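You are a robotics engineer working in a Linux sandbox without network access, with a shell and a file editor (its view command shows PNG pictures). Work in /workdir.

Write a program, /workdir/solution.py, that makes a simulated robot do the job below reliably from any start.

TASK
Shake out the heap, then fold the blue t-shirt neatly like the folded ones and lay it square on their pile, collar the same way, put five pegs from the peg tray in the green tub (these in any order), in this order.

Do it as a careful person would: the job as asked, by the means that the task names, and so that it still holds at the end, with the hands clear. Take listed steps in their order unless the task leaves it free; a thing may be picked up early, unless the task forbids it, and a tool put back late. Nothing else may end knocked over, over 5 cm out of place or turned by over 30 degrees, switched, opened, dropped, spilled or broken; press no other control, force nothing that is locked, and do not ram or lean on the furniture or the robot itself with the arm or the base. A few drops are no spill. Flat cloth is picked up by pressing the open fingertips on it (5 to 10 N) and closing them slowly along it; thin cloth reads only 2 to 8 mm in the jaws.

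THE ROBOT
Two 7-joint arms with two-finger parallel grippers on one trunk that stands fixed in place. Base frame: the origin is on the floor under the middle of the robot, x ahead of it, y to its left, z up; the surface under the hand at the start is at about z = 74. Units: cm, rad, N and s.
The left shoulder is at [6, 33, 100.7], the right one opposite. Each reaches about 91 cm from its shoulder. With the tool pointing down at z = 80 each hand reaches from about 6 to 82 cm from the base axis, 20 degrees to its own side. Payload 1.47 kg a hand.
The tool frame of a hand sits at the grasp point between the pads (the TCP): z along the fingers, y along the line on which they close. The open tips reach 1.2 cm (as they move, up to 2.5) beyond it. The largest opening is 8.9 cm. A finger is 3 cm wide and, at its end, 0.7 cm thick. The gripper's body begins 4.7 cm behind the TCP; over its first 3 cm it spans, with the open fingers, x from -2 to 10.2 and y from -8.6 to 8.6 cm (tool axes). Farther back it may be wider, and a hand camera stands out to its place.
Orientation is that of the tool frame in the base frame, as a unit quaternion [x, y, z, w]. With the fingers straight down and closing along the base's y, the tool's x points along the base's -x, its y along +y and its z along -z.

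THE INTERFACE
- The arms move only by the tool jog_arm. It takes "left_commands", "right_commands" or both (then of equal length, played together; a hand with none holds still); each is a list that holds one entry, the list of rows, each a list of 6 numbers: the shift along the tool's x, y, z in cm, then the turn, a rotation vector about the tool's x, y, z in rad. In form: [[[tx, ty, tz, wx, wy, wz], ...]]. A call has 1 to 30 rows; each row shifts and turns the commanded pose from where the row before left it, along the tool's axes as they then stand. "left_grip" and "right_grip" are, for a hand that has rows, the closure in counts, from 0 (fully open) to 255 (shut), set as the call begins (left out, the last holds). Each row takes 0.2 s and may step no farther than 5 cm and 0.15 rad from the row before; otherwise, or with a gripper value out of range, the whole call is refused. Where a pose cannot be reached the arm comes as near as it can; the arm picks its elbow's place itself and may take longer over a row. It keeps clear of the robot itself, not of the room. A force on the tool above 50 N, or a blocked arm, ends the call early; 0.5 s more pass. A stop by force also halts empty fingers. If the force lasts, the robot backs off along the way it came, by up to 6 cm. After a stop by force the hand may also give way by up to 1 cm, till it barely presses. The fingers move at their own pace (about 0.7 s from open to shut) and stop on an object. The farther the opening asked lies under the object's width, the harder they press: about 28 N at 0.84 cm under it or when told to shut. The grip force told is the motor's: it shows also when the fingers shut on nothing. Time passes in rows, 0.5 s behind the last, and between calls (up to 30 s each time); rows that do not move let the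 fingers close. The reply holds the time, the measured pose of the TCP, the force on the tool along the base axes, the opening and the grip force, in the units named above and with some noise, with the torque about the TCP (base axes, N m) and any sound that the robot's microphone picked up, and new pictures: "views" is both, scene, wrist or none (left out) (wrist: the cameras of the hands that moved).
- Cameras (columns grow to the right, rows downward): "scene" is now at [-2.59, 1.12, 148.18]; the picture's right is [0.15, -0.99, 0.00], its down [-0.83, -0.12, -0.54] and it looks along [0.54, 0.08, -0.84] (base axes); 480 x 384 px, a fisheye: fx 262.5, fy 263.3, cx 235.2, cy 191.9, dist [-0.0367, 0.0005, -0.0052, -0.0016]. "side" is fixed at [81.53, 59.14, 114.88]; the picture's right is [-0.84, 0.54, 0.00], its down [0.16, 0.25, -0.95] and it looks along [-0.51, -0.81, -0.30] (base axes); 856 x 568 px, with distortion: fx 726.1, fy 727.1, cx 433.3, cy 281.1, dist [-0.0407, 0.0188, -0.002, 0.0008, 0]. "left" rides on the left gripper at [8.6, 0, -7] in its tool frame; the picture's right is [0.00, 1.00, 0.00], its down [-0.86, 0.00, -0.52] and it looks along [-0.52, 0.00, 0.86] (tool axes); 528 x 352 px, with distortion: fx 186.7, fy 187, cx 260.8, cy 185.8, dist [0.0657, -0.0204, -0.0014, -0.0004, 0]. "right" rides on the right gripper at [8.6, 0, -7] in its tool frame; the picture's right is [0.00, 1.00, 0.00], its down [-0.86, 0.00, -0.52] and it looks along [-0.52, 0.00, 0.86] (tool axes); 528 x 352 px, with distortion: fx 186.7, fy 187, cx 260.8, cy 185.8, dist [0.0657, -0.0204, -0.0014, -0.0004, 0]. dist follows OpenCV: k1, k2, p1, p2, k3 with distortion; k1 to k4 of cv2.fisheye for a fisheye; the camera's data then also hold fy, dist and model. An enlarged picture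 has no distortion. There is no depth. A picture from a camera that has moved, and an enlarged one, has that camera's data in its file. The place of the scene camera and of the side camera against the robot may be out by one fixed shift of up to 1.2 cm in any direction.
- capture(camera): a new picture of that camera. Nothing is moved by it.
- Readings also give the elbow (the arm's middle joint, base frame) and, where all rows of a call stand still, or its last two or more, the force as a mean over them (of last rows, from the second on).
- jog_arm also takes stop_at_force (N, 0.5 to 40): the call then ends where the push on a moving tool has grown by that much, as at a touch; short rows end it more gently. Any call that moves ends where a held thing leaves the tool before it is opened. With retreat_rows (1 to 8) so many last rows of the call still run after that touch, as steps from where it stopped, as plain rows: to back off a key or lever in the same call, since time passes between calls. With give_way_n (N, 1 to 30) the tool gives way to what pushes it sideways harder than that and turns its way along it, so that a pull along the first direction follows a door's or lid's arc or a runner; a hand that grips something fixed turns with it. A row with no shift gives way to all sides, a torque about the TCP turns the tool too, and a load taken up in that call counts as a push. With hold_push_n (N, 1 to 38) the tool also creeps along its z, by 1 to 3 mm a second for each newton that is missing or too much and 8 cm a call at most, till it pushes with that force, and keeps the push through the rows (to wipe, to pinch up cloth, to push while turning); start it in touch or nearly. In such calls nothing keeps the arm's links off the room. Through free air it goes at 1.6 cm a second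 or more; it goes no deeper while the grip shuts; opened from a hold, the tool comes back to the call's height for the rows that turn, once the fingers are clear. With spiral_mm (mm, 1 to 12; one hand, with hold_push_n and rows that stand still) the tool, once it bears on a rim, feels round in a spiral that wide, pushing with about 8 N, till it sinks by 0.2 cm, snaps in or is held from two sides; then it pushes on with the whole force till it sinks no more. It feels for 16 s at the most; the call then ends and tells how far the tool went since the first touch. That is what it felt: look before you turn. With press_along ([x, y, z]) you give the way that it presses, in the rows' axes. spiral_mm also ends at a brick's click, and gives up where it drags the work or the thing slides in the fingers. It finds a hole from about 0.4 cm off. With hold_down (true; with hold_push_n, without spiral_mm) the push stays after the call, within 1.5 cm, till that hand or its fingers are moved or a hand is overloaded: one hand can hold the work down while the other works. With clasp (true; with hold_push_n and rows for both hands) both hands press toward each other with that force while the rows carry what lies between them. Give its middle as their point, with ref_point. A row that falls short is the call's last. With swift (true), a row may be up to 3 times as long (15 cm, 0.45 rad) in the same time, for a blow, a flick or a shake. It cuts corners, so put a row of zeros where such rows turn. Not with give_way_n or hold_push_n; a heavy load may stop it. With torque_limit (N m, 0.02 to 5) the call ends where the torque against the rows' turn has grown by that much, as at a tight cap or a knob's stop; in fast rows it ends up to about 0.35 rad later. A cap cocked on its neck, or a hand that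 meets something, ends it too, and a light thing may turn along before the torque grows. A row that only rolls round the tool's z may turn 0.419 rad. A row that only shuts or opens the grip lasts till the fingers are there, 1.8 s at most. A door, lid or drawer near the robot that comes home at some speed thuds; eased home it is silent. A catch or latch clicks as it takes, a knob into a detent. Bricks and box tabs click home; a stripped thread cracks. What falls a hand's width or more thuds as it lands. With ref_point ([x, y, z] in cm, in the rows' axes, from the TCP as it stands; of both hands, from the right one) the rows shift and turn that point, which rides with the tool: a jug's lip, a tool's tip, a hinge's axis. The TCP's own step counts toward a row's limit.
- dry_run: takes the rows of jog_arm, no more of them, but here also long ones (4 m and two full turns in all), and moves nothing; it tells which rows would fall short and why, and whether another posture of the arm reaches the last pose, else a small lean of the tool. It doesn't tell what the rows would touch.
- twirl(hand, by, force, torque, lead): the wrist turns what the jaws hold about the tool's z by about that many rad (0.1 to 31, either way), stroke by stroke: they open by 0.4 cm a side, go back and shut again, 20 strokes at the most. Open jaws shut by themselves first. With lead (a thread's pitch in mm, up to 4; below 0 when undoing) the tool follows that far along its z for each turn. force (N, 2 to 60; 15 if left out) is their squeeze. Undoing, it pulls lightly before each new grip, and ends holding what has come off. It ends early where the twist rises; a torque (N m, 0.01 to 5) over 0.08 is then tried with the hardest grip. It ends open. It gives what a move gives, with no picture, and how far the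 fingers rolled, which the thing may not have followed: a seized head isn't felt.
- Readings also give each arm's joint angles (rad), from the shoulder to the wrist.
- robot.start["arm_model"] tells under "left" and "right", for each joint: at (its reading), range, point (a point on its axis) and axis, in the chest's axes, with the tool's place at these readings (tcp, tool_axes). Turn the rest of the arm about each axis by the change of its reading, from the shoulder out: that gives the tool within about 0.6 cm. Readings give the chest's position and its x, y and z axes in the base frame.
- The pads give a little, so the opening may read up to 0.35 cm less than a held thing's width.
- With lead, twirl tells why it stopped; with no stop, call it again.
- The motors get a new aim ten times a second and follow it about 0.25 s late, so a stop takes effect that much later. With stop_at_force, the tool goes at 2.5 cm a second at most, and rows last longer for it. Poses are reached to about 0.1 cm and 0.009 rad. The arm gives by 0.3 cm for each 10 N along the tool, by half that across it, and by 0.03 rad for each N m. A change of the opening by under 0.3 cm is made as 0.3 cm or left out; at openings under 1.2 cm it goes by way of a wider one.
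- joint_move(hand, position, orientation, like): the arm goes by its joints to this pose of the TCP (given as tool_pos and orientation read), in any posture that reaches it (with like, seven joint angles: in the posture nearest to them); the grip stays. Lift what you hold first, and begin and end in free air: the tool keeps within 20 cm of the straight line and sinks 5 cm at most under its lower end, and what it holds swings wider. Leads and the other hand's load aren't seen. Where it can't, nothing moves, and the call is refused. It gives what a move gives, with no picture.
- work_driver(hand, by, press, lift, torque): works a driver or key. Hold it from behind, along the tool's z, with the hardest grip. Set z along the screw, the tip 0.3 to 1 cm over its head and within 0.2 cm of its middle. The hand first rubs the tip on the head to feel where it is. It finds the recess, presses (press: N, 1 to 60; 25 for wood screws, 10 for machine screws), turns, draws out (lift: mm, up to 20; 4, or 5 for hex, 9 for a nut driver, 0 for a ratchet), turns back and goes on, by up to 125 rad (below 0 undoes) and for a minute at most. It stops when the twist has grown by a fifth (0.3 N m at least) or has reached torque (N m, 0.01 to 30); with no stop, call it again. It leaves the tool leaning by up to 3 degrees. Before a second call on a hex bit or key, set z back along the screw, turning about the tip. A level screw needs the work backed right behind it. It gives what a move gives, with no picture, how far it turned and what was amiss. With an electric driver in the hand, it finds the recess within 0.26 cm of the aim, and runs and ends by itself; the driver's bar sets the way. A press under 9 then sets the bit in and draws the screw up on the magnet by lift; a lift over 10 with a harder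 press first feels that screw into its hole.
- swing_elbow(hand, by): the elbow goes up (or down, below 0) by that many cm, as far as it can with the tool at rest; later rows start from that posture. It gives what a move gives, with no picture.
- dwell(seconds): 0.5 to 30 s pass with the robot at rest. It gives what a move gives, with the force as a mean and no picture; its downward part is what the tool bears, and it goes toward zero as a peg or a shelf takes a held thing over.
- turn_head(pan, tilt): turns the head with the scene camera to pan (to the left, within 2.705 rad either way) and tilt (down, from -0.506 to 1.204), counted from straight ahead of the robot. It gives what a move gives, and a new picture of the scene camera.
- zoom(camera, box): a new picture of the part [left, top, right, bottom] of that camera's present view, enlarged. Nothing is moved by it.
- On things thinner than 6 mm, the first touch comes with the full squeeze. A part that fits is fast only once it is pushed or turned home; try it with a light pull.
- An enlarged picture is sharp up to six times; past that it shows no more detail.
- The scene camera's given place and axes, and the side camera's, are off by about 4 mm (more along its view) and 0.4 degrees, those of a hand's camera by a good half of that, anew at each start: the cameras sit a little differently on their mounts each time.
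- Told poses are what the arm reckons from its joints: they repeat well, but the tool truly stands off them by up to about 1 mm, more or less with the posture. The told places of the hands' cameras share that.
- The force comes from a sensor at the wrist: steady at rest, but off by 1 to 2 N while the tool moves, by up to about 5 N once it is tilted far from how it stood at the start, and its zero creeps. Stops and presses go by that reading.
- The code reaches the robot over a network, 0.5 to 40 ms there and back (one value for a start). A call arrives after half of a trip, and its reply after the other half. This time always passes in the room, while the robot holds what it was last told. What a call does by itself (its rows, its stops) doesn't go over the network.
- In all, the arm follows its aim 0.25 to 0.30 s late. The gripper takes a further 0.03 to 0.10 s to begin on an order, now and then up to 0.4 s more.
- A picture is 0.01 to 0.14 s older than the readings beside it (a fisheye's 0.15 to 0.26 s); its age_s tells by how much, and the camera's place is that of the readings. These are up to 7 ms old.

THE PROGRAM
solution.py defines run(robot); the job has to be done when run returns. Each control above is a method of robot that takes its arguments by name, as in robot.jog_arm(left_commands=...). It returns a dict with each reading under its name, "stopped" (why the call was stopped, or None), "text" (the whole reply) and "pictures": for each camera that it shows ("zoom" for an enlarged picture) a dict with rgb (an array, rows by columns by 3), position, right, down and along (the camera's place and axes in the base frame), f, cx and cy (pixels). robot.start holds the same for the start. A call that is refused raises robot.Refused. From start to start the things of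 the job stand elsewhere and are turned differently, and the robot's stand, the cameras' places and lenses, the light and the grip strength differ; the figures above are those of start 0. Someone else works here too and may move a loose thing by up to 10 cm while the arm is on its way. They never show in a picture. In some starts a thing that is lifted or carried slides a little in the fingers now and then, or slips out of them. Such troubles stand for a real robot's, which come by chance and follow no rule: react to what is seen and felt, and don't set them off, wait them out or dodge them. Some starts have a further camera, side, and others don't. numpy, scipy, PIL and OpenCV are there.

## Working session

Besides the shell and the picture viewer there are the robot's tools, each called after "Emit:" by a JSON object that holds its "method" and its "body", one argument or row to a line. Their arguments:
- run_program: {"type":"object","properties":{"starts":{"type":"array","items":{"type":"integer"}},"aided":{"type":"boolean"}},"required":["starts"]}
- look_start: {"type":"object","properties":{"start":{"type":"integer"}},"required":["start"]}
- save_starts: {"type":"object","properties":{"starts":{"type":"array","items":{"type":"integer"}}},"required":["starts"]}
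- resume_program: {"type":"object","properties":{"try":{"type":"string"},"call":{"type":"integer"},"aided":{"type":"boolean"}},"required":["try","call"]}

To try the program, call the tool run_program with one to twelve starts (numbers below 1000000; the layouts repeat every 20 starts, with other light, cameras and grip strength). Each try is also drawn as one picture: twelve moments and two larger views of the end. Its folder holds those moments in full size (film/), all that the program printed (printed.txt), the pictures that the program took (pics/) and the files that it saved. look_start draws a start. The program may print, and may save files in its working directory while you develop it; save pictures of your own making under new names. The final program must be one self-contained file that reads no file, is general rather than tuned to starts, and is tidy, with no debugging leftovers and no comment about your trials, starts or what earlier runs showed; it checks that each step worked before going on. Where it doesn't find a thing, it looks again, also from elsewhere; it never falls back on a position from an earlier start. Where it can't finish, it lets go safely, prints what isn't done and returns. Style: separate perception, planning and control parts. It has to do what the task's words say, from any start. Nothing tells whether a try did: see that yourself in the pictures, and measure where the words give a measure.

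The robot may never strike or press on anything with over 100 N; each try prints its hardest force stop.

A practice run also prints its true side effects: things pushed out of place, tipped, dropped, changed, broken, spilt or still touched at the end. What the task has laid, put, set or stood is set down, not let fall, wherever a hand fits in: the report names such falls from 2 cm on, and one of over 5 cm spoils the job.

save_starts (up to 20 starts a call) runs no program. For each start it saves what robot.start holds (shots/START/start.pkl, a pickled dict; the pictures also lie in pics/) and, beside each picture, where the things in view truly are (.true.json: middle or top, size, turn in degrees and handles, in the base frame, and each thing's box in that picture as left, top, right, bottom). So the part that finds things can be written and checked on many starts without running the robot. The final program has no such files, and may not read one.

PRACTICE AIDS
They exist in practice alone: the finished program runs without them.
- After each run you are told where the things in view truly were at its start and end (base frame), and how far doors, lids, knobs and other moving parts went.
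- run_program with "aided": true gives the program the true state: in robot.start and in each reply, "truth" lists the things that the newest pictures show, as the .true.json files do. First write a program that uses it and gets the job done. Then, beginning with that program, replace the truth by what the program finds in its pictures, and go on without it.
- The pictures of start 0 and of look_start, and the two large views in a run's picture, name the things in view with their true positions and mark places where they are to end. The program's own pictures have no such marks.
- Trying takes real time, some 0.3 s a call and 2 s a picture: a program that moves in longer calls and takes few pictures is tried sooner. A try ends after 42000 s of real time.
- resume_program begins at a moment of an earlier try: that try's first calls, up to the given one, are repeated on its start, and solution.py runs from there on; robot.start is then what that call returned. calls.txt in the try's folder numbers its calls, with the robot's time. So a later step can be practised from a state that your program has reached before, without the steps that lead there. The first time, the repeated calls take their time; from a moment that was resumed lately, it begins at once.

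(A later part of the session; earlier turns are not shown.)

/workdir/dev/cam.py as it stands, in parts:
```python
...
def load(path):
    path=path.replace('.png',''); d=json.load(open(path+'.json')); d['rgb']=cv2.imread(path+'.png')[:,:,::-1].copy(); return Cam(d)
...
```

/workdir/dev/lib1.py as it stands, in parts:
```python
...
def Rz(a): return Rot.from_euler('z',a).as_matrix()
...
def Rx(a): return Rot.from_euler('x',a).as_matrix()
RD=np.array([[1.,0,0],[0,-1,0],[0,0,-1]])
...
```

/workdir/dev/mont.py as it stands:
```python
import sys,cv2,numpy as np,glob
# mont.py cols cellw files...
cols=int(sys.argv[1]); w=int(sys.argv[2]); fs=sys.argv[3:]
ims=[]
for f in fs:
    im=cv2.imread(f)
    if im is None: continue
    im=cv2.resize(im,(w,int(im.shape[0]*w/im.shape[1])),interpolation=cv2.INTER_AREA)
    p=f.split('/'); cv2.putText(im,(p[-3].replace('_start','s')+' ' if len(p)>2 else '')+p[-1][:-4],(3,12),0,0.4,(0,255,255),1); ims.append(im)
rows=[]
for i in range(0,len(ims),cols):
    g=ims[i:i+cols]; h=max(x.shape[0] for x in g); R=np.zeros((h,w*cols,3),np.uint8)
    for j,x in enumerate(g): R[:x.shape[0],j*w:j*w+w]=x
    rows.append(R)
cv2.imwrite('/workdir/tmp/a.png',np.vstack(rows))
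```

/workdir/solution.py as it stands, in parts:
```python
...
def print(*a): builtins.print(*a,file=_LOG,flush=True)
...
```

```bash
cd /workdir; for s in 1 3 7; do cut -c1-420 runs/010_start$s/log.txt | grep -v "hem \[" | head -24; done; tail -2 runs/010_start*/log.txt | grep "\[" | cut -c1-60; ls runs/010_start1/pics | grep png
```

```text
left [-0.1 -0.4 -0.1  2.1 -0.   1.4 -0.2] 0.0002019697589065384 [-0.089, -0.367, -0.124, 2.077, -0.044, 1.428, -0.197] [0.31, 33.11, 129.9]
right [ 0.  -0.4  0.   2.1  0.   1.4  0.1] 0.007780444694525571 [0.024, -0.391, 0.049, 2.1, 0.017, 1.438, 0.066] [-0.3, -32.89, 129.81]
{'name': 'linen tray', 'centre': [61.3, 62.5, 74.6], 'size': [34.0, 39.0, 1.2], 'yaw': -89.0, 'tilt': 0, 'foot_top_z': [74.0, 75.2]} [{'name': 'folded t-shirt', 'centre': [60.9, 62.4, 77.4], 'size': [28.6, 37.2, 2.0], 'yaw': -88.0, 'tilt': 0, 'foot_top_z': [76.5, 78.4]}, {'name': 'folded t-shirt', 'centre': [62.1, 62.8, 75.4], 'size': [28.6, 37.2, 2.0], 'yaw': -89.0, 'tilt': 0, 'foot_top_z': [74.1, 76.7]}]
open 2.36
[8 23.7s 19] rim L [61.6 45.  77. ] 2.36 [ 0.2  0.1 -0.2] R [ 42. -30. 108.] 8.88 [ 0.1  0.2 -0.1]
None [61.6 45.1 77. ]
[9 24.9s 21] grip L [61.6 45.1 77. ] 0.48 [0.  2.8 0.4] R [ 42. -30. 108.] 8.88 [ 0.2  0.2 -0.1]
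[10 26.7s 25] pulled L [58.7 38.2 77. ] 0.52 [1.4 3.8 1.5] R [ 42. -30. 108.] 8.88 [ 0.1  0.2 -0.1]
[{'name': 'linen tray', 'centre': [58.7, 55.5, 74.6], 'size': [34.0, 39.0, 1.2], 'yaw': -89.0, 'tilt': 0, 'foot_top_z': [74.0, 75.2]}] [{'name': 'folded t-shirt', 'centre': [58.2, 55.5, 77.4], 'size': [28.6, 37.2, 2.0], 'yaw': -89.0, 'tilt': 0, 'foot_top_z': [76.5, 78.4]}, {'name': 'folded t-shirt', 'centre': [59.4, 55.7, 75.4], 'size': [28.6, 37.2, 2.0], 'yaw': -90.0, 'tilt': 0, 'foot_top_z': [74.1, 76.7]}]
[11 28.3s 28] pushed L [61.5 44.5 77. ] 0.48 [-0.6 -4.5  2.3] R [ 42. -30. 108.] 8.88 [0.1 0.2 0. ]
[{'name': 'linen tray', 'centre': [61.2, 61.7, 74.6], 'size': [34.0, 39.0, 1.2], 'yaw': -89.0, 'tilt': 0, 'foot_top_z': [74.0, 75.2]}] [{'name': 'folded t-shirt', 'centre': [60.8, 61.7, 77.4], 'size': [28.6, 37.2, 2.0], 'yaw': -88.0, 'tilt': 0, 'foot_top_z': [76.5, 78.4]}, {'name': 'folded t-shirt', 'centre': [62.0, 62.0, 75.4], 'size': [28.6, 37.2, 2.0], 'yaw': -89.0, 'tilt': 0, 'foot_top_z': [74.1, 76.7]}]
open 3.28
[17 37.4s 37] down L [ 42.   42.1 107.8] 2.4 [ 0.1  0.2 -0.1] R [ 35.5 -28.1  77.7] 3.28 [-0.3 -0.1  1.2]
stopped in row 2 (right hand): the force on the tool changed by as much as was asked; the commanded pose now lies on the row's line, as far along as the tool got
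[18 38.5s 38] gripped L [ 42.   42.1 107.8] 2.4 [ 0.1  0.1 -0.1] R [ 35.5 -28.1  77.7] 1.56 [ 0.4  0.  -0.1]
[19 40.9s 42] over L [ 42.   42.1 107.8] 2.4 [ 0.2  0.2 -0.2] R [ 56.5 -25.1  87.9] 1.56 [ 0.1  0.  -0.2]
[21 44.5s 46] in L [ 42.   42.1 107.8] 2.4 [ 0.3 -0.1 -0.2] R [ 56.4 -25.1  77.6] 1.56 [0.3 0.2 0.3]
stopped in row 3 (right hand): the force on the tool changed by as much as was asked; the commanded pose now lies on the row's line, as far along as the tool got
[26 50.9s 51] down L [ 42.   42.1 107.8] 2.4 [ 0.1  0.3 -0.2] R [ 35.9 -32.1  77.4] 3.24 [0.3 0.2 0. ]
None
[27 52.7s 53] gripped L [ 42.   42.1 107.8] 2.4 [-0.1  0.2 -0.2] R [ 35.9 -32.1  77.4] 1.56 [ 0.3  0.  -0.1]
[28 55.8s 57] over L [ 42.   42.1 107.8] 2.4 [-0.1  0.1 -0.3] R [ 55.  -20.1  88.1] 1.56 [ 0.3  0.1 -0.1]
[30 60.0s 62] in L [ 42.   42.1 107.8] 2.4 [-0.1 -0.1 -0.4] R [ 55.2 -20.1  77.4] 1.56 [ 0.2  0.1 -0.2]
None
left [-0.1 -0.4 -0.1  2.1 -0.   1.4 -0.2] 0.00020074625035364785 [-0.115, -0.367, -0.108, 2.08, -0.035, 1.426, -0.209] [0.3, 32.9, 129.88]
right [ 0.  -0.4  0.   2.1  0.   1.4  0.1] 0.007658134851072226 [0.028, -0.396, 0.045, 2.105, 0.017, 1.431, 0.068] [-0.5, -32.88, 129.79]
{'name': 'linen tray', 'centre': [57.9, 47.6, 74.6], 'size': [34.0, 39.0, 1.2], 'yaw': -86.0, 'tilt': 0, 'foot_top_z': [74.0, 75.2]} [{'name': 'folded t-shirt', 'centre': [57.4, 47.5, 77.4], 'size': [28.6, 37.2, 2.0], 'yaw': -85.0, 'tilt': 0, 'foot_top_z': [76.5, 78.4]}, {'name': 'folded t-shirt', 'centre': [58.6, 48.2, 75.4], 'size': [28.6, 37.2, 2.0], 'yaw': -86.0, 'tilt': 0, 'foot_top_z': [74.1, 76.7]}]
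open 2.37
[8 21.7s 17] rim L [59.1 30.1 77. ] 2.37 [0.  0.2 0.1] R [ 42. -30. 108.] 8.88 [-0.1 -0.1 -0.2]
None [59.1 30.2 77. ]
[9 22.9s 19] grip L [59.1 30.3 77. ] 0.48 [-0.4  3.2  0.6] R [ 42. -30. 108.] 8.88 [-0.1 -0.1 -0.1]
[10 24.6s 23] pulled L [56.2 23.3 77. ] 0.48 [ 3.2  4.5 -0.2] R [ 42. -30. 108.] 8.88 [-0.2  0.  -0.1]
[{'name': 'linen tray', 'centre': [55.4, 40.6, 74.6], 'size': [34.0, 39.0, 1.2], 'yaw': -87.0, 'tilt': 0, 'foot_top_z': [74.0, 75.2]}] [{'name': 'folded t-shirt', 'centre': [54.9, 40.5, 77.4], 'size': [28.6, 37.2, 2.0], 'yaw': -87.0, 'tilt': 0, 'foot_top_z': [76.5, 78.4]}, {'name': 'folded t-shirt', 'centre': [56.1, 41.1, 75.4], 'size': [28.6, 37.2, 2.0], 'yaw': -87.0, 'tilt': 0, 'foot_top_z': [74.1, 76.7]}]
[11 26.3s 27] pushed L [58.9 29.6 77. ] 0.48 [-0.1 -3.8  0.4] R [ 42. -30. 108.] 8.88 [-0.1  0.   0. ]
[{'name': 'linen tray', 'centre': [57.7, 46.8, 74.6], 'size': [34.0, 39.0, 1.2], 'yaw': -86.0, 'tilt': 0, 'foot_top_z': [74.0, 75.2]}] [{'name': 'folded t-shirt', 'centre': [57.3, 46.7, 77.4], 'size': [28.6, 37.2, 2.0], 'yaw': -85.0, 'tilt': 0, 'foot_top_z': [76.5, 78.4]}, {'name': 'folded t-shirt', 'centre': [58.4, 47.5, 75.4], 'size': [28.6, 37.2, 2.0], 'yaw': -86.0, 'tilt': 0, 'foot_top_z': [74.1, 76.7]}]
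open 3.28
[17 34.9s 35] down L [ 42.  42. 108.] 2.4 [ 0.1  0.1 -0.1] R [ 36.7 -31.1  77.6] 3.28 [-0.1 -0.3  0.9]
stopped in row 2 (right hand): the force on the tool changed by as much as was asked; the commanded pose now lies on the row's line, as far along as the tool got
[18 36.0s 37] gripped L [ 42.  42. 108.] 2.4 [0.1 0.4 0. ] R [ 36.7 -31.1  77.7] 1.57 [ 0.3  0.  -0.1]
[19 39.1s 40] over L [ 42.  42. 108.] 2.4 [ 0.3 -0.1  0.1] R [ 61.4 -36.9  88. ] 1.57 [ 0.1 -0.1 -0.3]
[21 42.8s 44] in L [ 42.  42. 108.] 2.4 [0.  0.2 0.1] R [ 61.6 -36.8  77.5] 1.57 [-0.1  0.1  0.1]
stopped in row 3 (right hand): the force on the tool changed by as much as was asked; the commanded pose now lies on the row's line, as far along as the tool got
[26 50.2s 51] down L [ 42.  42. 108.] 2.4 [ 0.1  0.4 -0.1] R [ 38.4 -34.8  77.2] 3.23 [ 0.1  0.2 -0.1]
None
[27 51.9s 53] gripped L [ 42.  42. 108.] 2.4 [-0.1  0.3 -0.1] R [ 38.4 -34.8  77.2] 1.57 [0.  0.1 0. ]
[28 55.0s 57] over L [ 42.  42. 108.] 2.4 [0.  0.2 0.2] R [ 61.  -31.6  88.1] 1.57 [ 0.1 -0.1 -0.2]
[30 58.9s 61] in L [ 42.  42. 108.] 2.4 [0.1 0.3 0.1] R [ 61.  -31.6  77.3] 1.57 [ 0.1 -0.2 -0.1]
None
left [-0.1 -0.4 -0.1  2.1 -0.   1.4 -0.2] 0.00020345182512234353 [-0.122, -0.361, -0.098, 2.075, -0.037, 1.431, -0.211] [0.5, 32.8, 130.02]
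right [ 0.  -0.4  0.   2.1  0.   1.4  0.1] 0.008148449277061263 [0.017, -0.398, 0.054, 2.107, 0.019, 1.429, 0.066] [-0.49, -32.8, 129.7]
{'name': 'linen tray', 'centre': [51.4, 52.7, 74.6], 'size': [34.0, 39.0, 1.2], 'yaw': -88.0, 'tilt': 0, 'foot_top_z': [74.0, 75.2]} [{'name': 'folded t-shirt', 'centre': [50.9, 52.7, 77.4], 'size': [28.6, 37.2, 2.0], 'yaw': -88.0, 'tilt': 0, 'foot_top_z': [76.5, 78.4]}, {'name': 'folded t-shirt', 'centre': [52.1, 53.1, 75.4], 'size': [28.6, 37.2, 2.0], 'yaw': -88.0, 'tilt': 0, 'foot_top_z': [74.1, 76.7]}]
open 2.4
[8 23.5s 18] rim L [52.1 35.2 77. ] 2.4 [-0.1 -0.4 -0.1] R [ 42. -30. 108.] 8.88 [ 0.1 -0.1  0.2]
None [52.  35.3 77. ]
[9 25.1s 21] grip L [52.1 35.3 77. ] 0.51 [-0.2  2.1  0.9] R [ 42. -30. 108.] 8.88 [0.1 0.  0.2]
[10 26.9s 25] pulled L [49.2 28.4 77. ] 0.51 [1.5 3.9 0. ] R [ 42. -30. 108.] 8.88 [0.1 0.  0.1]
[{'name': 'linen tray', 'centre': [48.6, 45.7, 74.6], 'size': [34.0, 39.0, 1.2], 'yaw': -88.0, 'tilt': 0, 'foot_top_z': [74.0, 75.2]}] [{'name': 'folded t-shirt', 'centre': [48.2, 45.6, 77.4], 'size': [28.6, 37.2, 2.0], 'yaw': -88.0, 'tilt': 0, 'foot_top_z': [76.5, 78.4]}, {'name': 'folded t-shirt', 'centre': [49.4, 46.0, 75.4], 'size': [28.6, 37.2, 2.0], 'yaw': -89.0, 'tilt': 0, 'foot_top_z': [74.1, 76.7]}]
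[11 28.6s 29] pushed L [51.9 34.8 77. ] 0.51 [-0.8 -4.7  2.1] R [ 42. -30. 108.] 8.88 [ 0.1 -0.2  0. ]
[{'name': 'linen tray', 'centre': [51.1, 52.1, 74.6], 'size': [34.0, 39.0, 1.2], 'yaw': -88.0, 'tilt': 0, 'foot_top_z': [74.0, 75.2]}] [{'name': 'folded t-shirt', 'centre': [50.7, 52.0, 77.4], 'size': [28.6, 37.2, 2.0], 'yaw': -87.0, 'tilt': 0, 'foot_top_z': [76.5, 78.4]}, {'name': 'folded t-shirt', 'centre': [51.9, 52.5, 75.4], 'size': [28.6, 37.2, 2.0], 'yaw': -88.0, 'tilt': 0, 'foot_top_z': [74.1, 76.7]}]
open 3.27
[17 38.0s 38] down L [ 42.  42. 108.] 2.4 [ 0.1 -0.1 -0.2] R [ 30.9 -29.9  77.7] 3.27 [-0.5 -0.4  1.5]
stopped in row 2 (right hand): the force on the tool changed by as much as was asked; the commanded pose now lies on the row's line, as far along as the tool got
[18 39.1s 39] gripped L [ 42.  42. 108.] 2.4 [-0.1 -0.2 -0.2] R [ 30.9 -29.9  77.7] 1.57 [ 0.  -0.4  0.1]
[19 41.5s 42] over L [ 42.  42. 108.] 2.4 [-0.1  0.1  0.1] R [ 49.1 -36.2  87.9] 1.57 [-0.4 -0.2 -0.2]
[21 45.0s 46] in L [ 42.  42. 108.] 2.4 [-0.3 -0.1  0. ] R [ 49.2 -36.1  77.6] 1.57 [-0.3 -0.3  0.4]
stopped in row 3 (right hand): the force on the tool changed by as much as was asked; the commanded pose now lies on the row's line, as far along as the tool got
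[26 51.4s 52] down L [ 42.  42. 108.] 2.4 [-0.1 -0.1 -0.2] R [ 31.9 -33.8  77.3] 3.24 [-0.1 -0.3  0.1]
None
[27 52.9s 54] gripped L [ 42.  42. 108.] 2.4 [-0.1 -0.2  0. ] R [ 31.9 -33.8  77.3] 1.57 [-0.1 -0.3  0.1]
[28 55.2s 57] over L [ 42.  42. 108.] 2.4 [ 0.  -0.1 -0.1] R [ 50.5 -31.   87.9] 1.57 [-0.1 -0.2 -0.3]
[30 58.4s 61] in L [ 42.  42. 108.] 2.4 [ 0.1 -0.2  0. ] R [ 50.5 -31.   77.2] 1.57 [-0.1 -0.3  0.5]
None
000_left.png
000_right.png
000_scene.png
000_side.png
005_scene.png
006_left.png
007_left.png
008_left.png
010_left.png
013_left.png
013_scene.png
014_left.png
014_scene.png
017_right.png
018_right.png
023_right.png
030_right.png
035_right.png
041_right.png
046_right.png
053_right.png
058_right.png
064_right.png
069_right.png
076_right.png
076_scene.pngtail: option used in invalid context -- 2
```

```bash
cd /workdir
ls runs/008_start13/film; python3 dev/mont.py 3 560 runs/008_start13/pics/064_zoom.png runs/008_start13/pics/066_zoom.png runs/008_start13/pics/067_zoom.png runs/008_start13/film/0[5-9]*.png runs/008_start13/pics/054_left.png; cat runs/008_start13/log.txt | cut -c1-200
```

```text
00_79s.png
01_81s.png
02_81s.png
03_81s.png
04_86s.png
05_95s.png
06_105s.png
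07_111s.png
08_119s.png
09_119s.png
10_128s.png
11_130s.png
[2 85.3s 62] laid L [33.2 31.1 78.9] 0.61 [0.6 0.4 0.4] R [ 32.9 -13.7  79.1] 0.4 [-0.1 -0.1  0.1]
      hem [[60.2, 9.2, 76.4], [36.9, 36.2, 79.2]] slv [[61.0, 28.7, 74.1], [31.5, -17.9, 77.2]] neck [61.0, -5.2, 74.2] open 0.49 top 80.0
[5 89.2s 87] look L [ 42.   46.1 100. ] 5.44 [ 0.2  0.1 -0.3] R [ 40.1 -30.  100. ] 5.44 [-0.1  0.2  0.1]
      hem [[60.2, 9.2, 76.4], [37.0, 38.4, 77.8]] slv [[61.0, 28.7, 74.1], [30.1, -19.1, 75.1]] neck [61.0, -5.2, 74.2] open 0.5 top 80.7
neck 0.445176397760945 (60.57335308647717-6.195811671962143j) -0.5672859989318456
[63.4  7.5] [0. 1.] [ 49.6 -15. ] [0.9 0.5]
[6 95.1s 91] above L [63.3  7.5 92. ] 4.72 [ 0.   0.3 -0.2] R [ 49.7 -15.1  92. ] 4.77 [-0.1  0.   0. ]
      hem [[60.2, 9.2, 76.4], [37.0, 38.4, 77.8]] slv [[61.0, 28.7, 74.1], [30.1, -19.1, 75.1]] neck [61.0, -5.2, 74.2] open 0.5 top 80.7
[7 96.9s 95] low L [63.3  7.5 76.6] 4.72 [0.3 0.1 0.2] R [ 49.6 -15.1  76.6] 4.77 [0.1 0.  1.3]
      hem [[60.2, 9.2, 76.2], [37.0, 38.4, 77.8]] slv [[61.0, 28.7, 74.1], [30.1, -19.1, 75.1]] neck [60.9, -5.2, 74.2] open 0.5 top 80.7
[8 98.2s 106] pressed L [63.5  7.4 76.5] 4.8 [-0.7  0.4  6.8] R [ 49.7 -15.   76.5] 4.8 [-1.4  0.   6.6]
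      hem [[60.3, 9.2, 76.4], [37.0, 38.4, 77.8]] slv [[61.0, 28.7, 74.1], [30.1, -19.1, 75.1]] neck [60.9, -5.2, 74.2] open 0.5 top 80.7
[9 104.8s 196] shut L [63.5  7.2 76.7] 0.4 [-2.3 -0.2  6.9] R [ 49.8 -15.   76.7] 0.35 [0.7 1.4 7.2]
      hem [[62.1, 8.8, 76.4], [38.1, 38.2, 77.6]] slv [[61.2, 28.7, 74.1], [30.6, -18.9, 75.2]] neck [61.6, -5.2, 75.1] open 0.48 top 80.5
[10 110.2s 259] up L [ 46.1  21.9 145.5] 0.4 [-0.1 -0.3 -1.1] R [ 46.1  -1.9 145.5] 0.35 [-0.8 -0.3  0.2]
      hem [[50.4, -11.3, 84.7], [47.0, 23.7, 82.8]] slv [[52.6, 25.9, 124.9], [55.1, -7.0, 129.6]] neck [52.2, 12.0, 143.9] open 0.09 top 148.2
[11 111.0s 267] apart L [ 46.   22.9 146. ] 0.4 [ 0.3 -1.  -1.1] R [ 46.  -3. 146.] 0.35 [-0.7  0.2  0.6]
      hem [[49.1, -11.3, 85.1], [48.7, 23.9, 83.3]] slv [[52.9, 26.8, 125.4], [54.5, -7.7, 129.9]] neck [44.7, 11.2, 147.3] open 0.1 top 150.0
[12 111.8s 274] apart L [ 46.   23.9 146.1] 0.4 [-0.3 -3.1 -0.9] R [ 45.9  -3.9 146. ] 0.35 [-0.9  2.8  0.4]
      hem [[49.4, -9.5, 85.1], [48.9, 22.9, 83.5]] slv [[53.0, 27.2, 125.4], [54.4, -8.5, 129.9]] neck [46.4, 11.4, 148.2] open 0.09 top 150.1
[14 115.5s 311] shaken L [ 44.   24.  145.9] 0.4 [-0.1 -2.9 -0.9] R [ 43.9  -3.9 146. ] 0.35 [-0.9  2.6  0.2]
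      hem [[41.6, -11.0, 85.2], [43.7, 27.2, 83.0]] slv [[52.3, 27.5, 125.3], [50.9, -11.6, 129.5]] neck [44.7, 11.4, 148.0] open 0.12 top 149.8
   SHORT right 87.63521723599479 [88. -4. 78.] [ 27.   -4.1 140.9] [0.644, -0.389, 0.518, 1.36, -0.586, 1.696, 2.529]
   SHORT left 89.02189168962879 [88. 24. 78.] [ 24.1  23.9 139.9] [0.241, -0.935, 0.185, 1.695, -0.141, 1.625, 1.923]
[17 118.8s 340] laid L [ 24.1  23.9 139.9] 0.4 [ 0.8 -3.3 -1.2] R [ 27.   -4.1 140.9] 0.35 [-1.2  3.7 -0.3]
      hem [[17.3, -9.2, 80.4], [20.1, 22.8, 76.2]] slv [[28.1, 27.1, 117.7], [31.7, -12.5, 123.5]] neck [27.0, 11.5, 142.1] open 0.13 top 142.7
[0.241, -0.935, 0.185, 1.695, -0.141, 1.625, 1.923] [0.644, -0.389, 0.518, 1.36, -0.586, 1.696, 2.529]
[21 129.7s 437] free L [ 45.1  48.1 105.2] 4.0 [-0.1 -0.1 -0.2] R [ 41.9 -32.  105. ] 3.97 [-0.2  0.3 -0.1]
      hem [[38.0, 9.2, 1.8], [40.5, -1.7, 0.2]] slv [[11.1, 16.8, 5.7], [4.9, 23.5, 5.2]] neck [17.0, 22.5, 0.9] open 0.23 top 13.3
```

View /workdir/tmp/a.png

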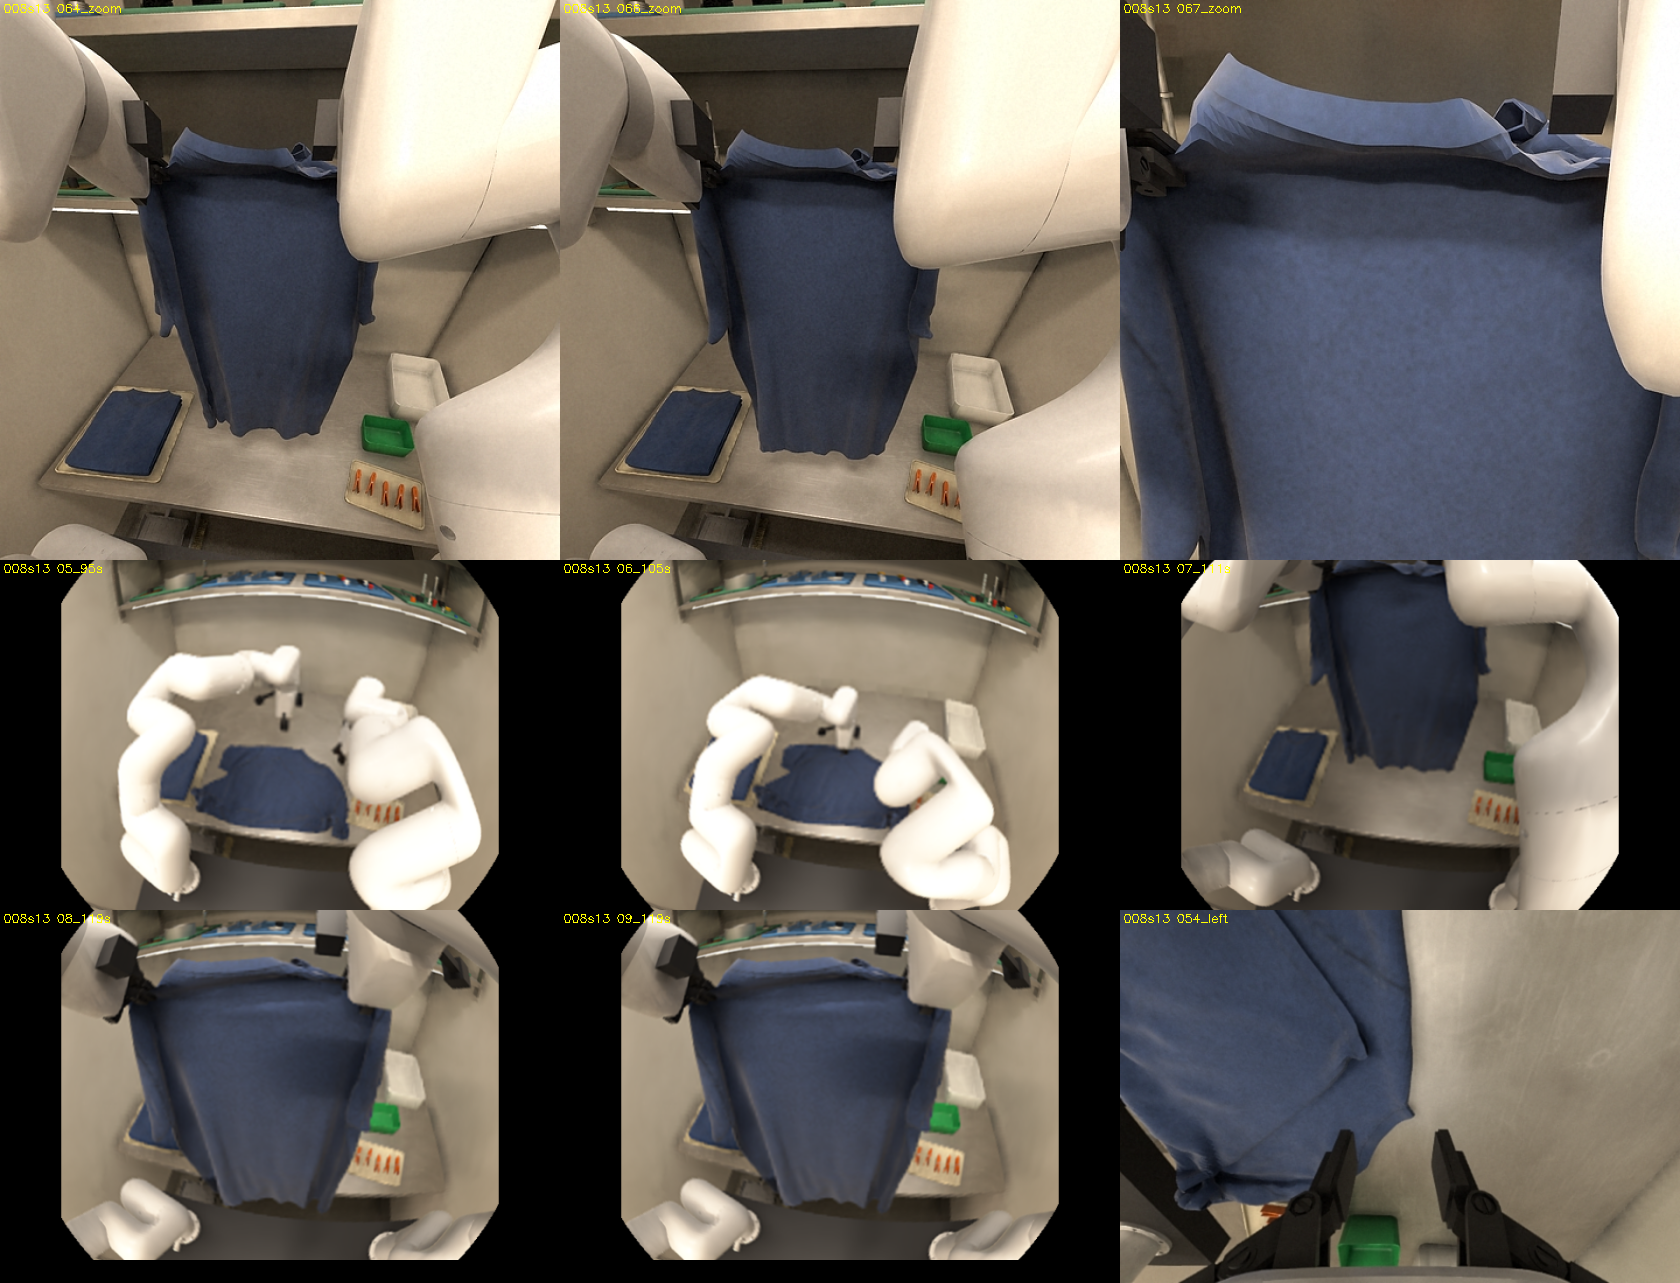

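```bash
mkdir -p /workdir/dev/src; cd /workdir/dev/src; cat > a_head.py <<'E'
import cv2
import numpy as np
from scipy.ndimage import gaussian_filter1d
from scipy.spatial.transform import Rotation
import time, json, builtins  #DEV
np.set_printoptions(precision=1, suppress=True, linewidth=170)  #DEV
_LOG = open('log.txt', 'w'); _T0 = time.time()  #DEV
def log(*a): builtins.print(*[round(float(x), 2) if isinstance(x, (float, np.floating)) else x for x in a], file=_LOG, flush=True)  #DEV

TABLE = 74.0
SIDE = {"left": 1, "right": -1}
OTHER = {"left": "right", "right": "left"}


# ---------------------------------------------------------------- geometry

def vec(*values):
    return np.array(values, float)


def norm(v):
    return float(np.linalg.norm(v))


def unit(v):
    return v / max(norm(v), 1e-9)


def heading(angle):
    return vec(np.cos(angle), np.sin(angle))


def bearing(v):
    return float(np.arctan2(v[1], v[0]))


def leftward(v):
    return vec(-v[1], v[0])


def wrap(angle, period=2 * np.pi):
    return (angle + period / 2) % period - period / 2


def turn(rotvec):
    return Rotation.from_rotvec(rotvec).as_matrix()


def rotvec(matrix):
    return Rotation.from_matrix(matrix).as_rotvec()


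def resample(points, step, closed=True):
    """Points at equal distances along a polyline."""
    if closed:
        points = np.vstack([points, points[:1]])
    run_length = np.r_[0, np.cumsum(np.linalg.norm(np.diff(points, axis=0), axis=1))]
    at = np.arange(0, run_length[-1], step)
    return np.column_stack([np.interp(at, run_length, column) for column in points.T])

E
cat > b_cam.py <<'E'

# -------------------------------------------------------------- perception

class Picture:
    """A picture together with the geometry of the camera that took it."""

    def __init__(self, data):
        self.rgb = data["rgb"]
        self.place = np.array(data["position"], float)
        self.axes = np.array([data["right"], data["down"], data["along"]], float)
        self.focal = vec(data["f"], data.get("fy", data["f"]))
        self.centre = vec(data["cx"], data["cy"])
        self.dist = np.array(data.get("dist", [0] * 5), float)
        self.fisheye = data.get("model") == "fisheye"

    def project(self, points):
        c = (np.asarray(points, float) - self.place) @ self.axes.T
        k = self.dist
        if self.fisheye:
            r = np.hypot(c[..., 0], c[..., 1]) + 1e-9
            angle = np.arctan2(r, c[..., 2])
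            gain = angle * np.polyval([k[3], k[2], k[1], k[0], 1], angle ** 2) / r
            x, y = c[..., 0] * gain, c[..., 1] * gain
        else:
            depth = np.maximum(c[..., 2], 1e-3)
            x, y = c[..., 0] / depth, c[..., 1] / depth
            r2 = np.minimum(x * x + y * y, 3.5)
            gain = np.polyval([k[4], k[1], k[0], 1], r2)
            x, y = (x * gain + 2 * k[2] * x * y + k[3] * (r2 + 2 * x * x),
                    y * gain + 2 * k[3] * x * y + k[2] * (r2 + 2 * y * y))
        return np.stack([x, y], -1) * self.focal + self.centre

    def rays(self, pixels):
        flat = ((np.asarray(pixels, float) - self.centre) / self.focal).reshape(-1, 1, 2)
        undistort = cv2.fisheye.undistortPoints if self.fisheye else cv2.undistortPoints
        xy = undistort(flat, np.eye(3), self.dist[:4] if self.fisheye else self.dist).reshape(-1, 2)
        return np.column_stack([xy, np.ones(len(xy))]) @ self.axes

    def on_plane(self, pixels, axis, value):
        """Where the rays through these pixels meet the plane on which one coordinate has this value."""
        rays = self.rays(pixels)
        return self.place + rays * ((value - self.place[axis]) / rays[:, axis])[:, None]

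    def sample(self, points):
        """The colours seen at a grid of points, black where they are out of view."""
        uv = self.project(points).astype(np.float32)
        return cv2.remap(self.rgb, uv[..., 0], uv[..., 1], cv2.INTER_LINEAR)


class Plan:
    """A picture redrawn as seen from straight above, for things at one height."""

    def __init__(self, picture, z, box, cell=0.2):
        self.x0, x1, self.y0, y1 = box
        self.cell = cell
        self.x, self.y = np.meshgrid(np.arange(self.x0, x1, cell), np.arange(self.y0, y1, cell), indexing="ij")
        self.rgb = picture.sample(np.stack([self.x, self.y, np.full_like(self.x, z)], -1))

    def points(self, mask):
        return np.column_stack([self.x[mask], self.y[mask]])

    def outline(self, mask, step=0.5):
        """The outer edge of a patch, anticlockwise."""
        contours = cv2.findContours(mask.astype(np.uint8), cv2.RETR_EXTERNAL, cv2.CHAIN_APPROX_NONE)[0]
        edge = max(contours, key=len)[:, 0, ::-1] * self.cell + [self.x0, self.y0]
        if cv2.contourArea(edge.astype(np.float32), oriented=True) < 0:
            edge = edge[::-1]
        return resample(gaussian_filter1d(edge, 1.5, axis=0, mode="wrap"), step)


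def blue_mask(rgb):
    smooth = cv2.GaussianBlur(rgb.astype(np.float32), (0, 0), 0.8)
    blueness = (smooth[..., 2] - smooth[..., 0]) / (smooth[..., 2] + smooth[..., 0] + 12)
    bright = smooth.mean(2) > 80
    cast = np.median(blueness[bright]) if bright.sum() > 50 else 0.0
    return blueness - min(cast, 0.08) > 0.17


def patches(mask, least=1):
    """The connected parts of a mask that have so many pixels, the largest first."""
    count, labels, stats, _ = cv2.connectedComponentsWithStats(mask.astype(np.uint8))
    order = 1 + np.argsort(-stats[1:count, cv2.CC_STAT_AREA])
    return [labels == i for i in order if stats[i, cv2.CC_STAT_AREA] >= least]

E
cat > d_ctl.py <<'E'

# ----------------------------------------------------------------- control

TIP = 2.5          # how far the nearly shut fingertips reach beyond the TCP
STRETCH = 63.6     # the longest distance from shoulder to wrist that is used
DOWN = np.diag([1.0, -1.0, -1.0])
SHOULDER = {hand: vec(6, 33 * side, 100.7) for hand, side in SIDE.items()}


class Trouble(Exception):
    """A step that could not be done."""


def lean_needed(hand, tip):
    """The least lean away from the shoulder with which the fingertips reach a point, and what is then left over."""
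    offset = tip - SHOULDER[hand]
    lean = np.linspace(0, 2.2, 221)
    out = norm(offset[:2]) - (24.7 + TIP) * np.sin(lean) - 7.6 * np.cos(lean)
    up = offset[2] + (24.7 + TIP) * np.cos(lean) - 7.6 * np.sin(lean)
    spare = STRETCH - np.hypot(out, up)
    best = np.argmax(spare >= 0) if spare.max() >= 0 else np.argmax(spare)
    return lean[best], spare.max()


def tool_pose(hand, aim):
    """The TCP's pose for an aim: fingertips' x, y, z, bearing of the hand camera, least lean, sideways tilt."""
    tip, (yaw, lean, tilt) = aim[:3], aim[3:]
    lean = max(lean, lean_needed(hand, tip)[0])
    outward = unit((tip - SHOULDER[hand])[:2])
    axes = turn(lean * vec(outward[1], -outward[0], 0)) @ turn([0, 0, yaw]) @ turn([tilt, 0, 0]) @ DOWN
    return tip - TIP * axes[:, 2], axes


def aim(xy, z, yaw=0.0, lean=0.0, tilt=0.0):
    return vec(xy[0], xy[1], z, yaw, lean, tilt)


def closure(opening):
    return int(np.interp(opening, [0, 4.0, 4.75, 5.4, 8.87], [245, 140, 120, 100, 0])) if opening else 255


def solve_arm(model, chest, position, axes):
    """Joint angles for a pose of the TCP, near the posture with the elbow up and the wrist unwound."""
    angles = vec(0, -0.2, 0, 1.8, 0, 1.5, 0)
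    for _ in range(60):
        spin, shift, joints = np.eye(3), np.array(chest, float), []
        for point, axis, change in zip(np.array(model["point"]), np.array(model["axis"]), angles - model["at"]):
            joints.append((spin @ point + shift, spin @ axis))
            own = turn(unit(axis) * change)
            shift, spin = shift + spin @ (point - own @ point), spin @ own
        tcp = spin @ model["tcp"] + shift
        error = np.r_[(position - tcp) / 30, rotvec(axes @ (spin @ np.transpose(model["tool_axes"])).T)]
        jacobian = np.array([np.r_[np.cross(axis, tcp - point) / 30, axis] for point, axis in joints]).T
        step = jacobian.T @ np.linalg.solve(jacobian @ jacobian.T + 0.003 * np.eye(6), error)
        angles = np.clip(angles + step * min(1, 0.3 / (np.abs(step).max() + 1e-9)), *np.transpose(model["range"]))
    return angles


class Arms:
    """Moves the hands by aims for their fingertips, and takes pictures."""

    def __init__(self, robot):
        self.robot = robot
        self.state = robot.start
        self.aims = {}
        self.view = None
        self.calls = 0; self.reply = robot.start  #DEV

    def call(self, name, **arguments):
        reply = getattr(self.robot, name)(**arguments)
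        self.calls += 1; self.reply = reply  #DEV
        if reply.get('stopped') and 'stop_at_force' not in arguments: log('   STOPPED', name, reply['stopped'])  #DEV
        if "left_tool_pos" in reply:
            self.state = reply
        return reply

    def note(self, tag):  #DEV
        r = self.state  #DEV
        log(f"[{self.calls} {r['clock']}s {time.time() - _T0:.0f}] {tag} L", self.tip('left'), r['left_opening'], vec(*r['left_force']), 'R', self.tip('right'), r['right_opening'], vec(*r['right_force']))  #DEV
        t = self.truth()  #DEV
        if t: log('      hem', t['own_corners'][:2], 'slv', t['own_corners'][2:], 'neck', t['neck'], 'open', t['lies_open'], 'top', t['top_z'])  #DEV
    def truth(self, name='blue t-shirt'):  #DEV
        return next((t for t in self.reply.get('truth', []) if t['name'] == name), None)  #DEV
    def pose(self, hand):
        return vec(*self.state[hand + "_tool_pos"]), Rotation.from_quat(self.state[hand + "_orientation"]).as_matrix()

    def tip(self, hand):
        position, axes = self.pose(hand)
        return position + TIP * axes[:, 2]

    def opening(self, hand):
        return self.state[hand + "_opening"]

    def force(self, hand):
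        return vec(*self.state[hand + "_force"])

    def shifted(self, hand, x=0.0, y=0.0, z=0.0):
        return self.aims[hand] + vec(x, y, z, 0, 0, 0)

    def take_posture(self, hand, target):
        position, axes = tool_pose(hand, target)
        like = solve_arm(self.robot.start["arm_model"][hand], self.state["chest position"], position, axes)
        self.call("joint_move", hand=hand, position=position.tolist(), like=like.tolist(),
                  orientation=Rotation.from_matrix(axes).as_quat().tolist())
        self.aims[hand] = target

    def _path(self, waypoints, hands, step, twist):
        """Poses for all moving hands, row by row, and the aims that belong to them."""
        now = {hand: np.r_[self.tip(hand), self.aims[hand][3:]] for hand in hands}
        slack = {hand: rotvec(self.pose(hand)[1] @ tool_pose(hand, now[hand])[1].T) for hand in hands}
        rows = [{hand: self.pose(hand) + (now[hand],) for hand in hands}]
        for waypoint in waypoints:
            goal = {hand: waypoint.get(hand, now[hand]) for hand in hands}

            def between(part):
                poses = {}
                for hand in hands:
                    target = now[hand] + (goal[hand] - now[hand]) * part
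                    axes = turn(slack[hand] * (1 - part)) @ tool_pose(hand, target)[1]
                    poses[hand] = target[:3] - TIP * axes[:, 2], axes, target
                return poses

            longest = max(norm((goal[hand] - now[hand])[:3]) for hand in hands)
            count = max(1, int(np.ceil(longest / waypoint.get("step", step))))
            for i in range(count):
                end = between((i + 1) / count)
                start = rows[-1]
                parts = max(max(norm(rotvec(start[hand][1].T @ end[hand][1])) / twist,
                                norm(end[hand][0] - start[hand][0]) / (twist * 35)) for hand in hands)
                parts = max(1, int(np.ceil(parts)))
                for k in range(1, parts + 1):
                    rows.append({hand: (start[hand][0] + (end[hand][0] - start[hand][0]) * k / parts,
                                        start[hand][1] @ turn(rotvec(start[hand][1].T @ end[hand][1]) * k / parts),
                                        end[hand][2]) for hand in hands})
            now, slack = goal, {hand: np.zeros(3) for hand in hands}
        return rows[1:]

    def move(self, *waypoints, step=4.5, jaws=None, **options):
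        """Goes through the waypoints, each a dict of aims by hand. Tells whether the last one was reached."""
        hands = [hand for hand in SIDE if any(hand in waypoint for waypoint in waypoints)]
        rows = self._path(waypoints, hands, step, 0.4 if options.get("swift") else 0.135)
        for first in range(0, len(rows), 30):
            batch, arguments = rows[first:first + 30], dict(options)
            for hand in hands:
                poses = [self.pose(hand)] + [row[hand][:2] for row in batch]
                arguments[hand + "_commands"] = [[np.r_[axes.T @ (there - here), rotvec(axes.T @ next_axes)].tolist()
                                                  for (here, axes), (there, next_axes) in zip(poses, poses[1:])]]
                self.aims[hand] = batch[-1][hand][2]
            for hand, opening in (jaws or {}).items():
                arguments[hand + "_grip"] = closure(opening)
            stopped = self.call("jog_arm", **arguments)["stopped"]
            if stopped or any(norm(self.pose(hand)[0] - batch[-1][hand][0]) > 1.5 for hand in hands):
                if not stopped: log('   SHORT', [(hand, batch[-1][hand][2], self.tip(hand), self.state[hand + '_joint angles']) for hand in hands], [l for l in self.state['text'].split('\n') if not l.startswith(('left_', 'right_', 'chest', 'clock', 'head'))])  #DEV
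                for hand in hands:
                    nearest = min(batch, key=lambda row: norm(row[hand][0] - self.pose(hand)[0]))
                    self.aims[hand] = np.r_[self.tip(hand), nearest[hand][2][3:]]
                return False
        return True

    def still(self, hands, rows=1, jaws=None, **options):
        """Rows without motion, to work the jaws or to press."""
        for hand in hands:
            options[hand + "_commands"] = [[[0] * 6] * rows]
            if jaws is not None:
                options[hand + "_grip"] = closure(jaws)
        return self.call("jog_arm", **options)

    def look(self, pan=0.15, tilt=0.8):
        self.view = Picture(self.call("turn_head", pan=pan, tilt=tilt)["pictures"]["scene"])
        return self.view

    def capture(self, camera):
        return Picture(self.call("capture", camera=camera)["pictures"][camera])

    def zoom(self, points, camera="scene", view=None):
        """An enlarged picture that holds these points."""
        view = view or self.view
        pixels = view.project(points)
        size = view.rgb.shape[1::-1]
        box = np.r_[np.clip(pixels.min(0), 0, size), np.clip(pixels.max(0), 0, size)]
        return Picture(self.call("zoom", camera=camera, box=[int(side) for side in box])["pictures"]["zoom"])

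    def pinch(self, targets, opening=4.7, push=7):
        """Presses the fingertips on the cloth at these aims and shuts them along it."""
        above = {hand: target + vec(0, 0, 9, 0, 0, 0) for hand, target in targets.items()}
        near = {hand: target + vec(0, 0, 0.4 + 1.6 * np.sin(lean_needed(hand, target[:3])[0]), 0, 0, 0)
                for hand, target in targets.items()}
        if not self.move(above, near, jaws=dict.fromkeys(targets, opening)):
            return False
        self.still(targets, 4, hold_push_n=push)
        self.note('pressed')  #DEV
        self.still(targets, 6, jaws=0, hold_push_n=push)
        self.note('shut')  #DEV
        return True

E
cat > ../e8.py <<'E'
def shirt_outline(A,y0,y1,z=74.6):
    pic=A.zoom([[20,y1,74],[20,y0,74],[95,(y0+y1)/2,74]]); pl=Plan(pic,z,(12,100,y0,y1)); m=patches(blue_mask(pl.rgb))[0]
    return pl.outline(m)
def park(A):
    A.move({h:A.shifted(h,z=max(0,88-A.aims[h][2])) for h in SIDE},{'left':aim((42,48),102),'right':aim((42,-32),102)})
def run(robot):
    A=Arms(robot); A.aims={'left':aim((45,45),102),'right':aim((42,-30),102)}
    A.view=A.capture('scene'); d=np.radians
    C={'left':vec(34.3,26.8),'right':vec(42.9,-19.9)}; v=unit(C['left']-C['right']); u=-leftward(v); a0=bearing(u)
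    T={h:aim(C[h]+1.3*unit(u-SIDE[h]*v),74.2,a0-SIDE[h]*d(135)) for h in SIDE}
    A.move({h:T[h]+vec(0,0,18,0,0,0) for h in SIDE})
    A.pinch(T)
    yc=8; w=21
    def both(x,z,yaw,l=0,**k): return dict({h:aim((x,yc+SIDE[h]*w),z,-SIDE[h]*d(yaw),l) for h in SIDE},**k)
    A.move({h:A.shifted(h,z=8) for h in SIDE},both(46,110,90),both(44,143,90)); A.note('up')
    for w in (22,22.7,23.4):
        A.move(both(44,143,90)); A.note('apart')
        if abs(A.force('left')[1]-A.force('right')[1])>2.5: break
    A.move(both(52,149,90),both(42,140,90),both(52,149,90),both(42,143,90),both(42,143,90),both(42,143,90),step=14,swift=True); A.note('shaken')
    A.zoom([[44,45,145],[44,-25,145],[44,10,74]])
    if not A.move(both(23,143,90,1.0)): return
    A.note('front'); A.capture('scene')
    if not A.move(both(24,137,90,0.9),both(80,84,60,0.3),both(86,77,45,0.3),step=3.5): return
    A.note('laid')
    P=shirt_outline(A,-28,40); log('xmin',P[:,0].min())
    for h in SIDE:
        s=SIDE[h]; e=w; f=14.3; e2=2*f-e
        A.move({h:aim((85,yc+s*(e-3)),82,-s*d(20),0.3)},{h:aim((83.5,yc+s*f),83,0,0.3)},{h:aim((82.5,yc+s*(e2+2)),80,s*d(30),0.3)},{h:aim((82.5,yc+s*e2),76.8,s*d(45),0.3)},step=2.5)
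        A.note('folded'); A.still([h],jaws=4)
        A.move({h:A.shifted(h,z=9)},{h:aim((60,yc+s*36),98)})
    park(A); A.note('far pair')
    P=shirt_outline(A,-28,40); top=P[:,0].min(); nk=P[P[:,0]<top+4]; y0=(nk[:,1].max()+nk[:,1].min())/2; log('top',top,'y0',y0)
    A.zoom([[20,yc+32,74],[20,yc-32,74],[55,yc,74]])
E
cat > ../mk.sh <<'E'
#!/bin/bash
cd /workdir; cat "$@" > solution.py; python3 -m py_compile solution.py && echo built; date
E
cd /workdir; dev/mk.sh dev/src/a_head.py dev/src/b_cam.py dev/src/d_ctl.py dev/e8.py
python3 - <<'E'
import sys,os,pickle; os.chdir('/workdir/tmp'); sys.path.insert(0,'/workdir')
import solution as S, numpy as np
st=pickle.load(open('/workdir/shots/0/start.pkl','rb'))
for h in S.SIDE:
    p,R=S.tool_pose(h,S.aim((42,42*S.SIDE[h]),105)); print(S.solve_arm(st['arm_model'][h],st['chest position'],p,R))
for t in [(86,31,77),(86,-15,77),(23,31,143),(44,-15,143),(46,0,168),(82,-5,74)]:
    h='left' if t[1]>10 else 'right'; print(t,S.lean_needed(h,np.array(t,float)))
E
```

```text
built
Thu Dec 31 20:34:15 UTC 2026
[-0.1 -0.4 -0.1  2.1 -0.   1.4 -0.2]
[-0.1 -0.4 -0.1  2.1 -0.   1.4 -0.2]
(86, 31, 77) (np.float64(0.35000000000000003), np.float64(8.38110014709671))
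(86, -15, 77) (np.float64(0.44), np.float64(6.4853665489698))
(23, 31, 143) (np.float64(0.45), np.float64(43.447808002536064))
(44, -15, 143) (np.float64(0.61), np.float64(32.198503706448136))
(46, 0, 168) (np.float64(1.62), np.float64(6.8779196107051135))
(82, -5, 74) (np.float64(0.4), np.float64(6.560572138830466))
```

Emit:
{"method": "resume_program", "body": {
  "try": "006_start13",
  "call": 55,
  "aided": true
}}

```text
start 13: the program ran to its end; ended at 140 s after 12 calls; force stops 0; side effects: ts shirt is still touched; picture: runs/011_start13/film.png
truly, at the start (base frame, cm): blue t-shirt middle [54.7, 9.7, 78.4], its own corners (two of the hem, then the upper outer ends) [[45.2, 8.8, 74.5], [55.7, 11.5, 74.2], [46.7, -3.0, 75.1], [47.7, 15.7, 74.1]], the middle of its top edge [65.6, 6.5, 74.5], 12% lying open; peg middle [40.9, -22.3, 75.3], turned 77.0 degrees; tub top [57.7, -32.7, 74.4], turned -94.0 degrees; peg middle [38.1, -29.9, 75.3], turned 78.0 degrees; peg middle [37.7, -38.0, 75.3], turned 80.0 degrees; peg middle [37.9, -34.0, 75.3], turned 71.0 degrees; peg middle [40.7, -26.4, 75.3], turned 70.0 degrees; peg tray middle [38.9, -30.1, 74.6], turned 75.0 degrees; green tub middle [57.7, -32.7, 77.0], turned -94.0 degrees
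truly, at the end (base frame, cm): blue t-shirt middle [26.9, 31.3, 98.7], its own corners (two of the hem, then the upper outer ends) [[17.4, 23.3, 99.8], [24.4, 31.5, 143.3], [23.6, 39.8, 90.0], [44.3, 24.1, 74.3]], the middle of its top edge [16.2, 36.8, 75.2], 12% lying open; peg middle [40.5, -23.0, 75.3], turned 78.0 degrees; tub top [57.7, -32.7, 74.4], turned -94.0 degrees; peg middle [37.9, -30.2, 75.3], turned 79.0 degrees; peg middle [37.5, -38.4, 75.3], turned 81.0 degrees; peg middle [37.7, -34.3, 75.3], turned 72.0 degrees; peg middle [40.4, -26.8, 75.3], turned 71.0 degrees
```

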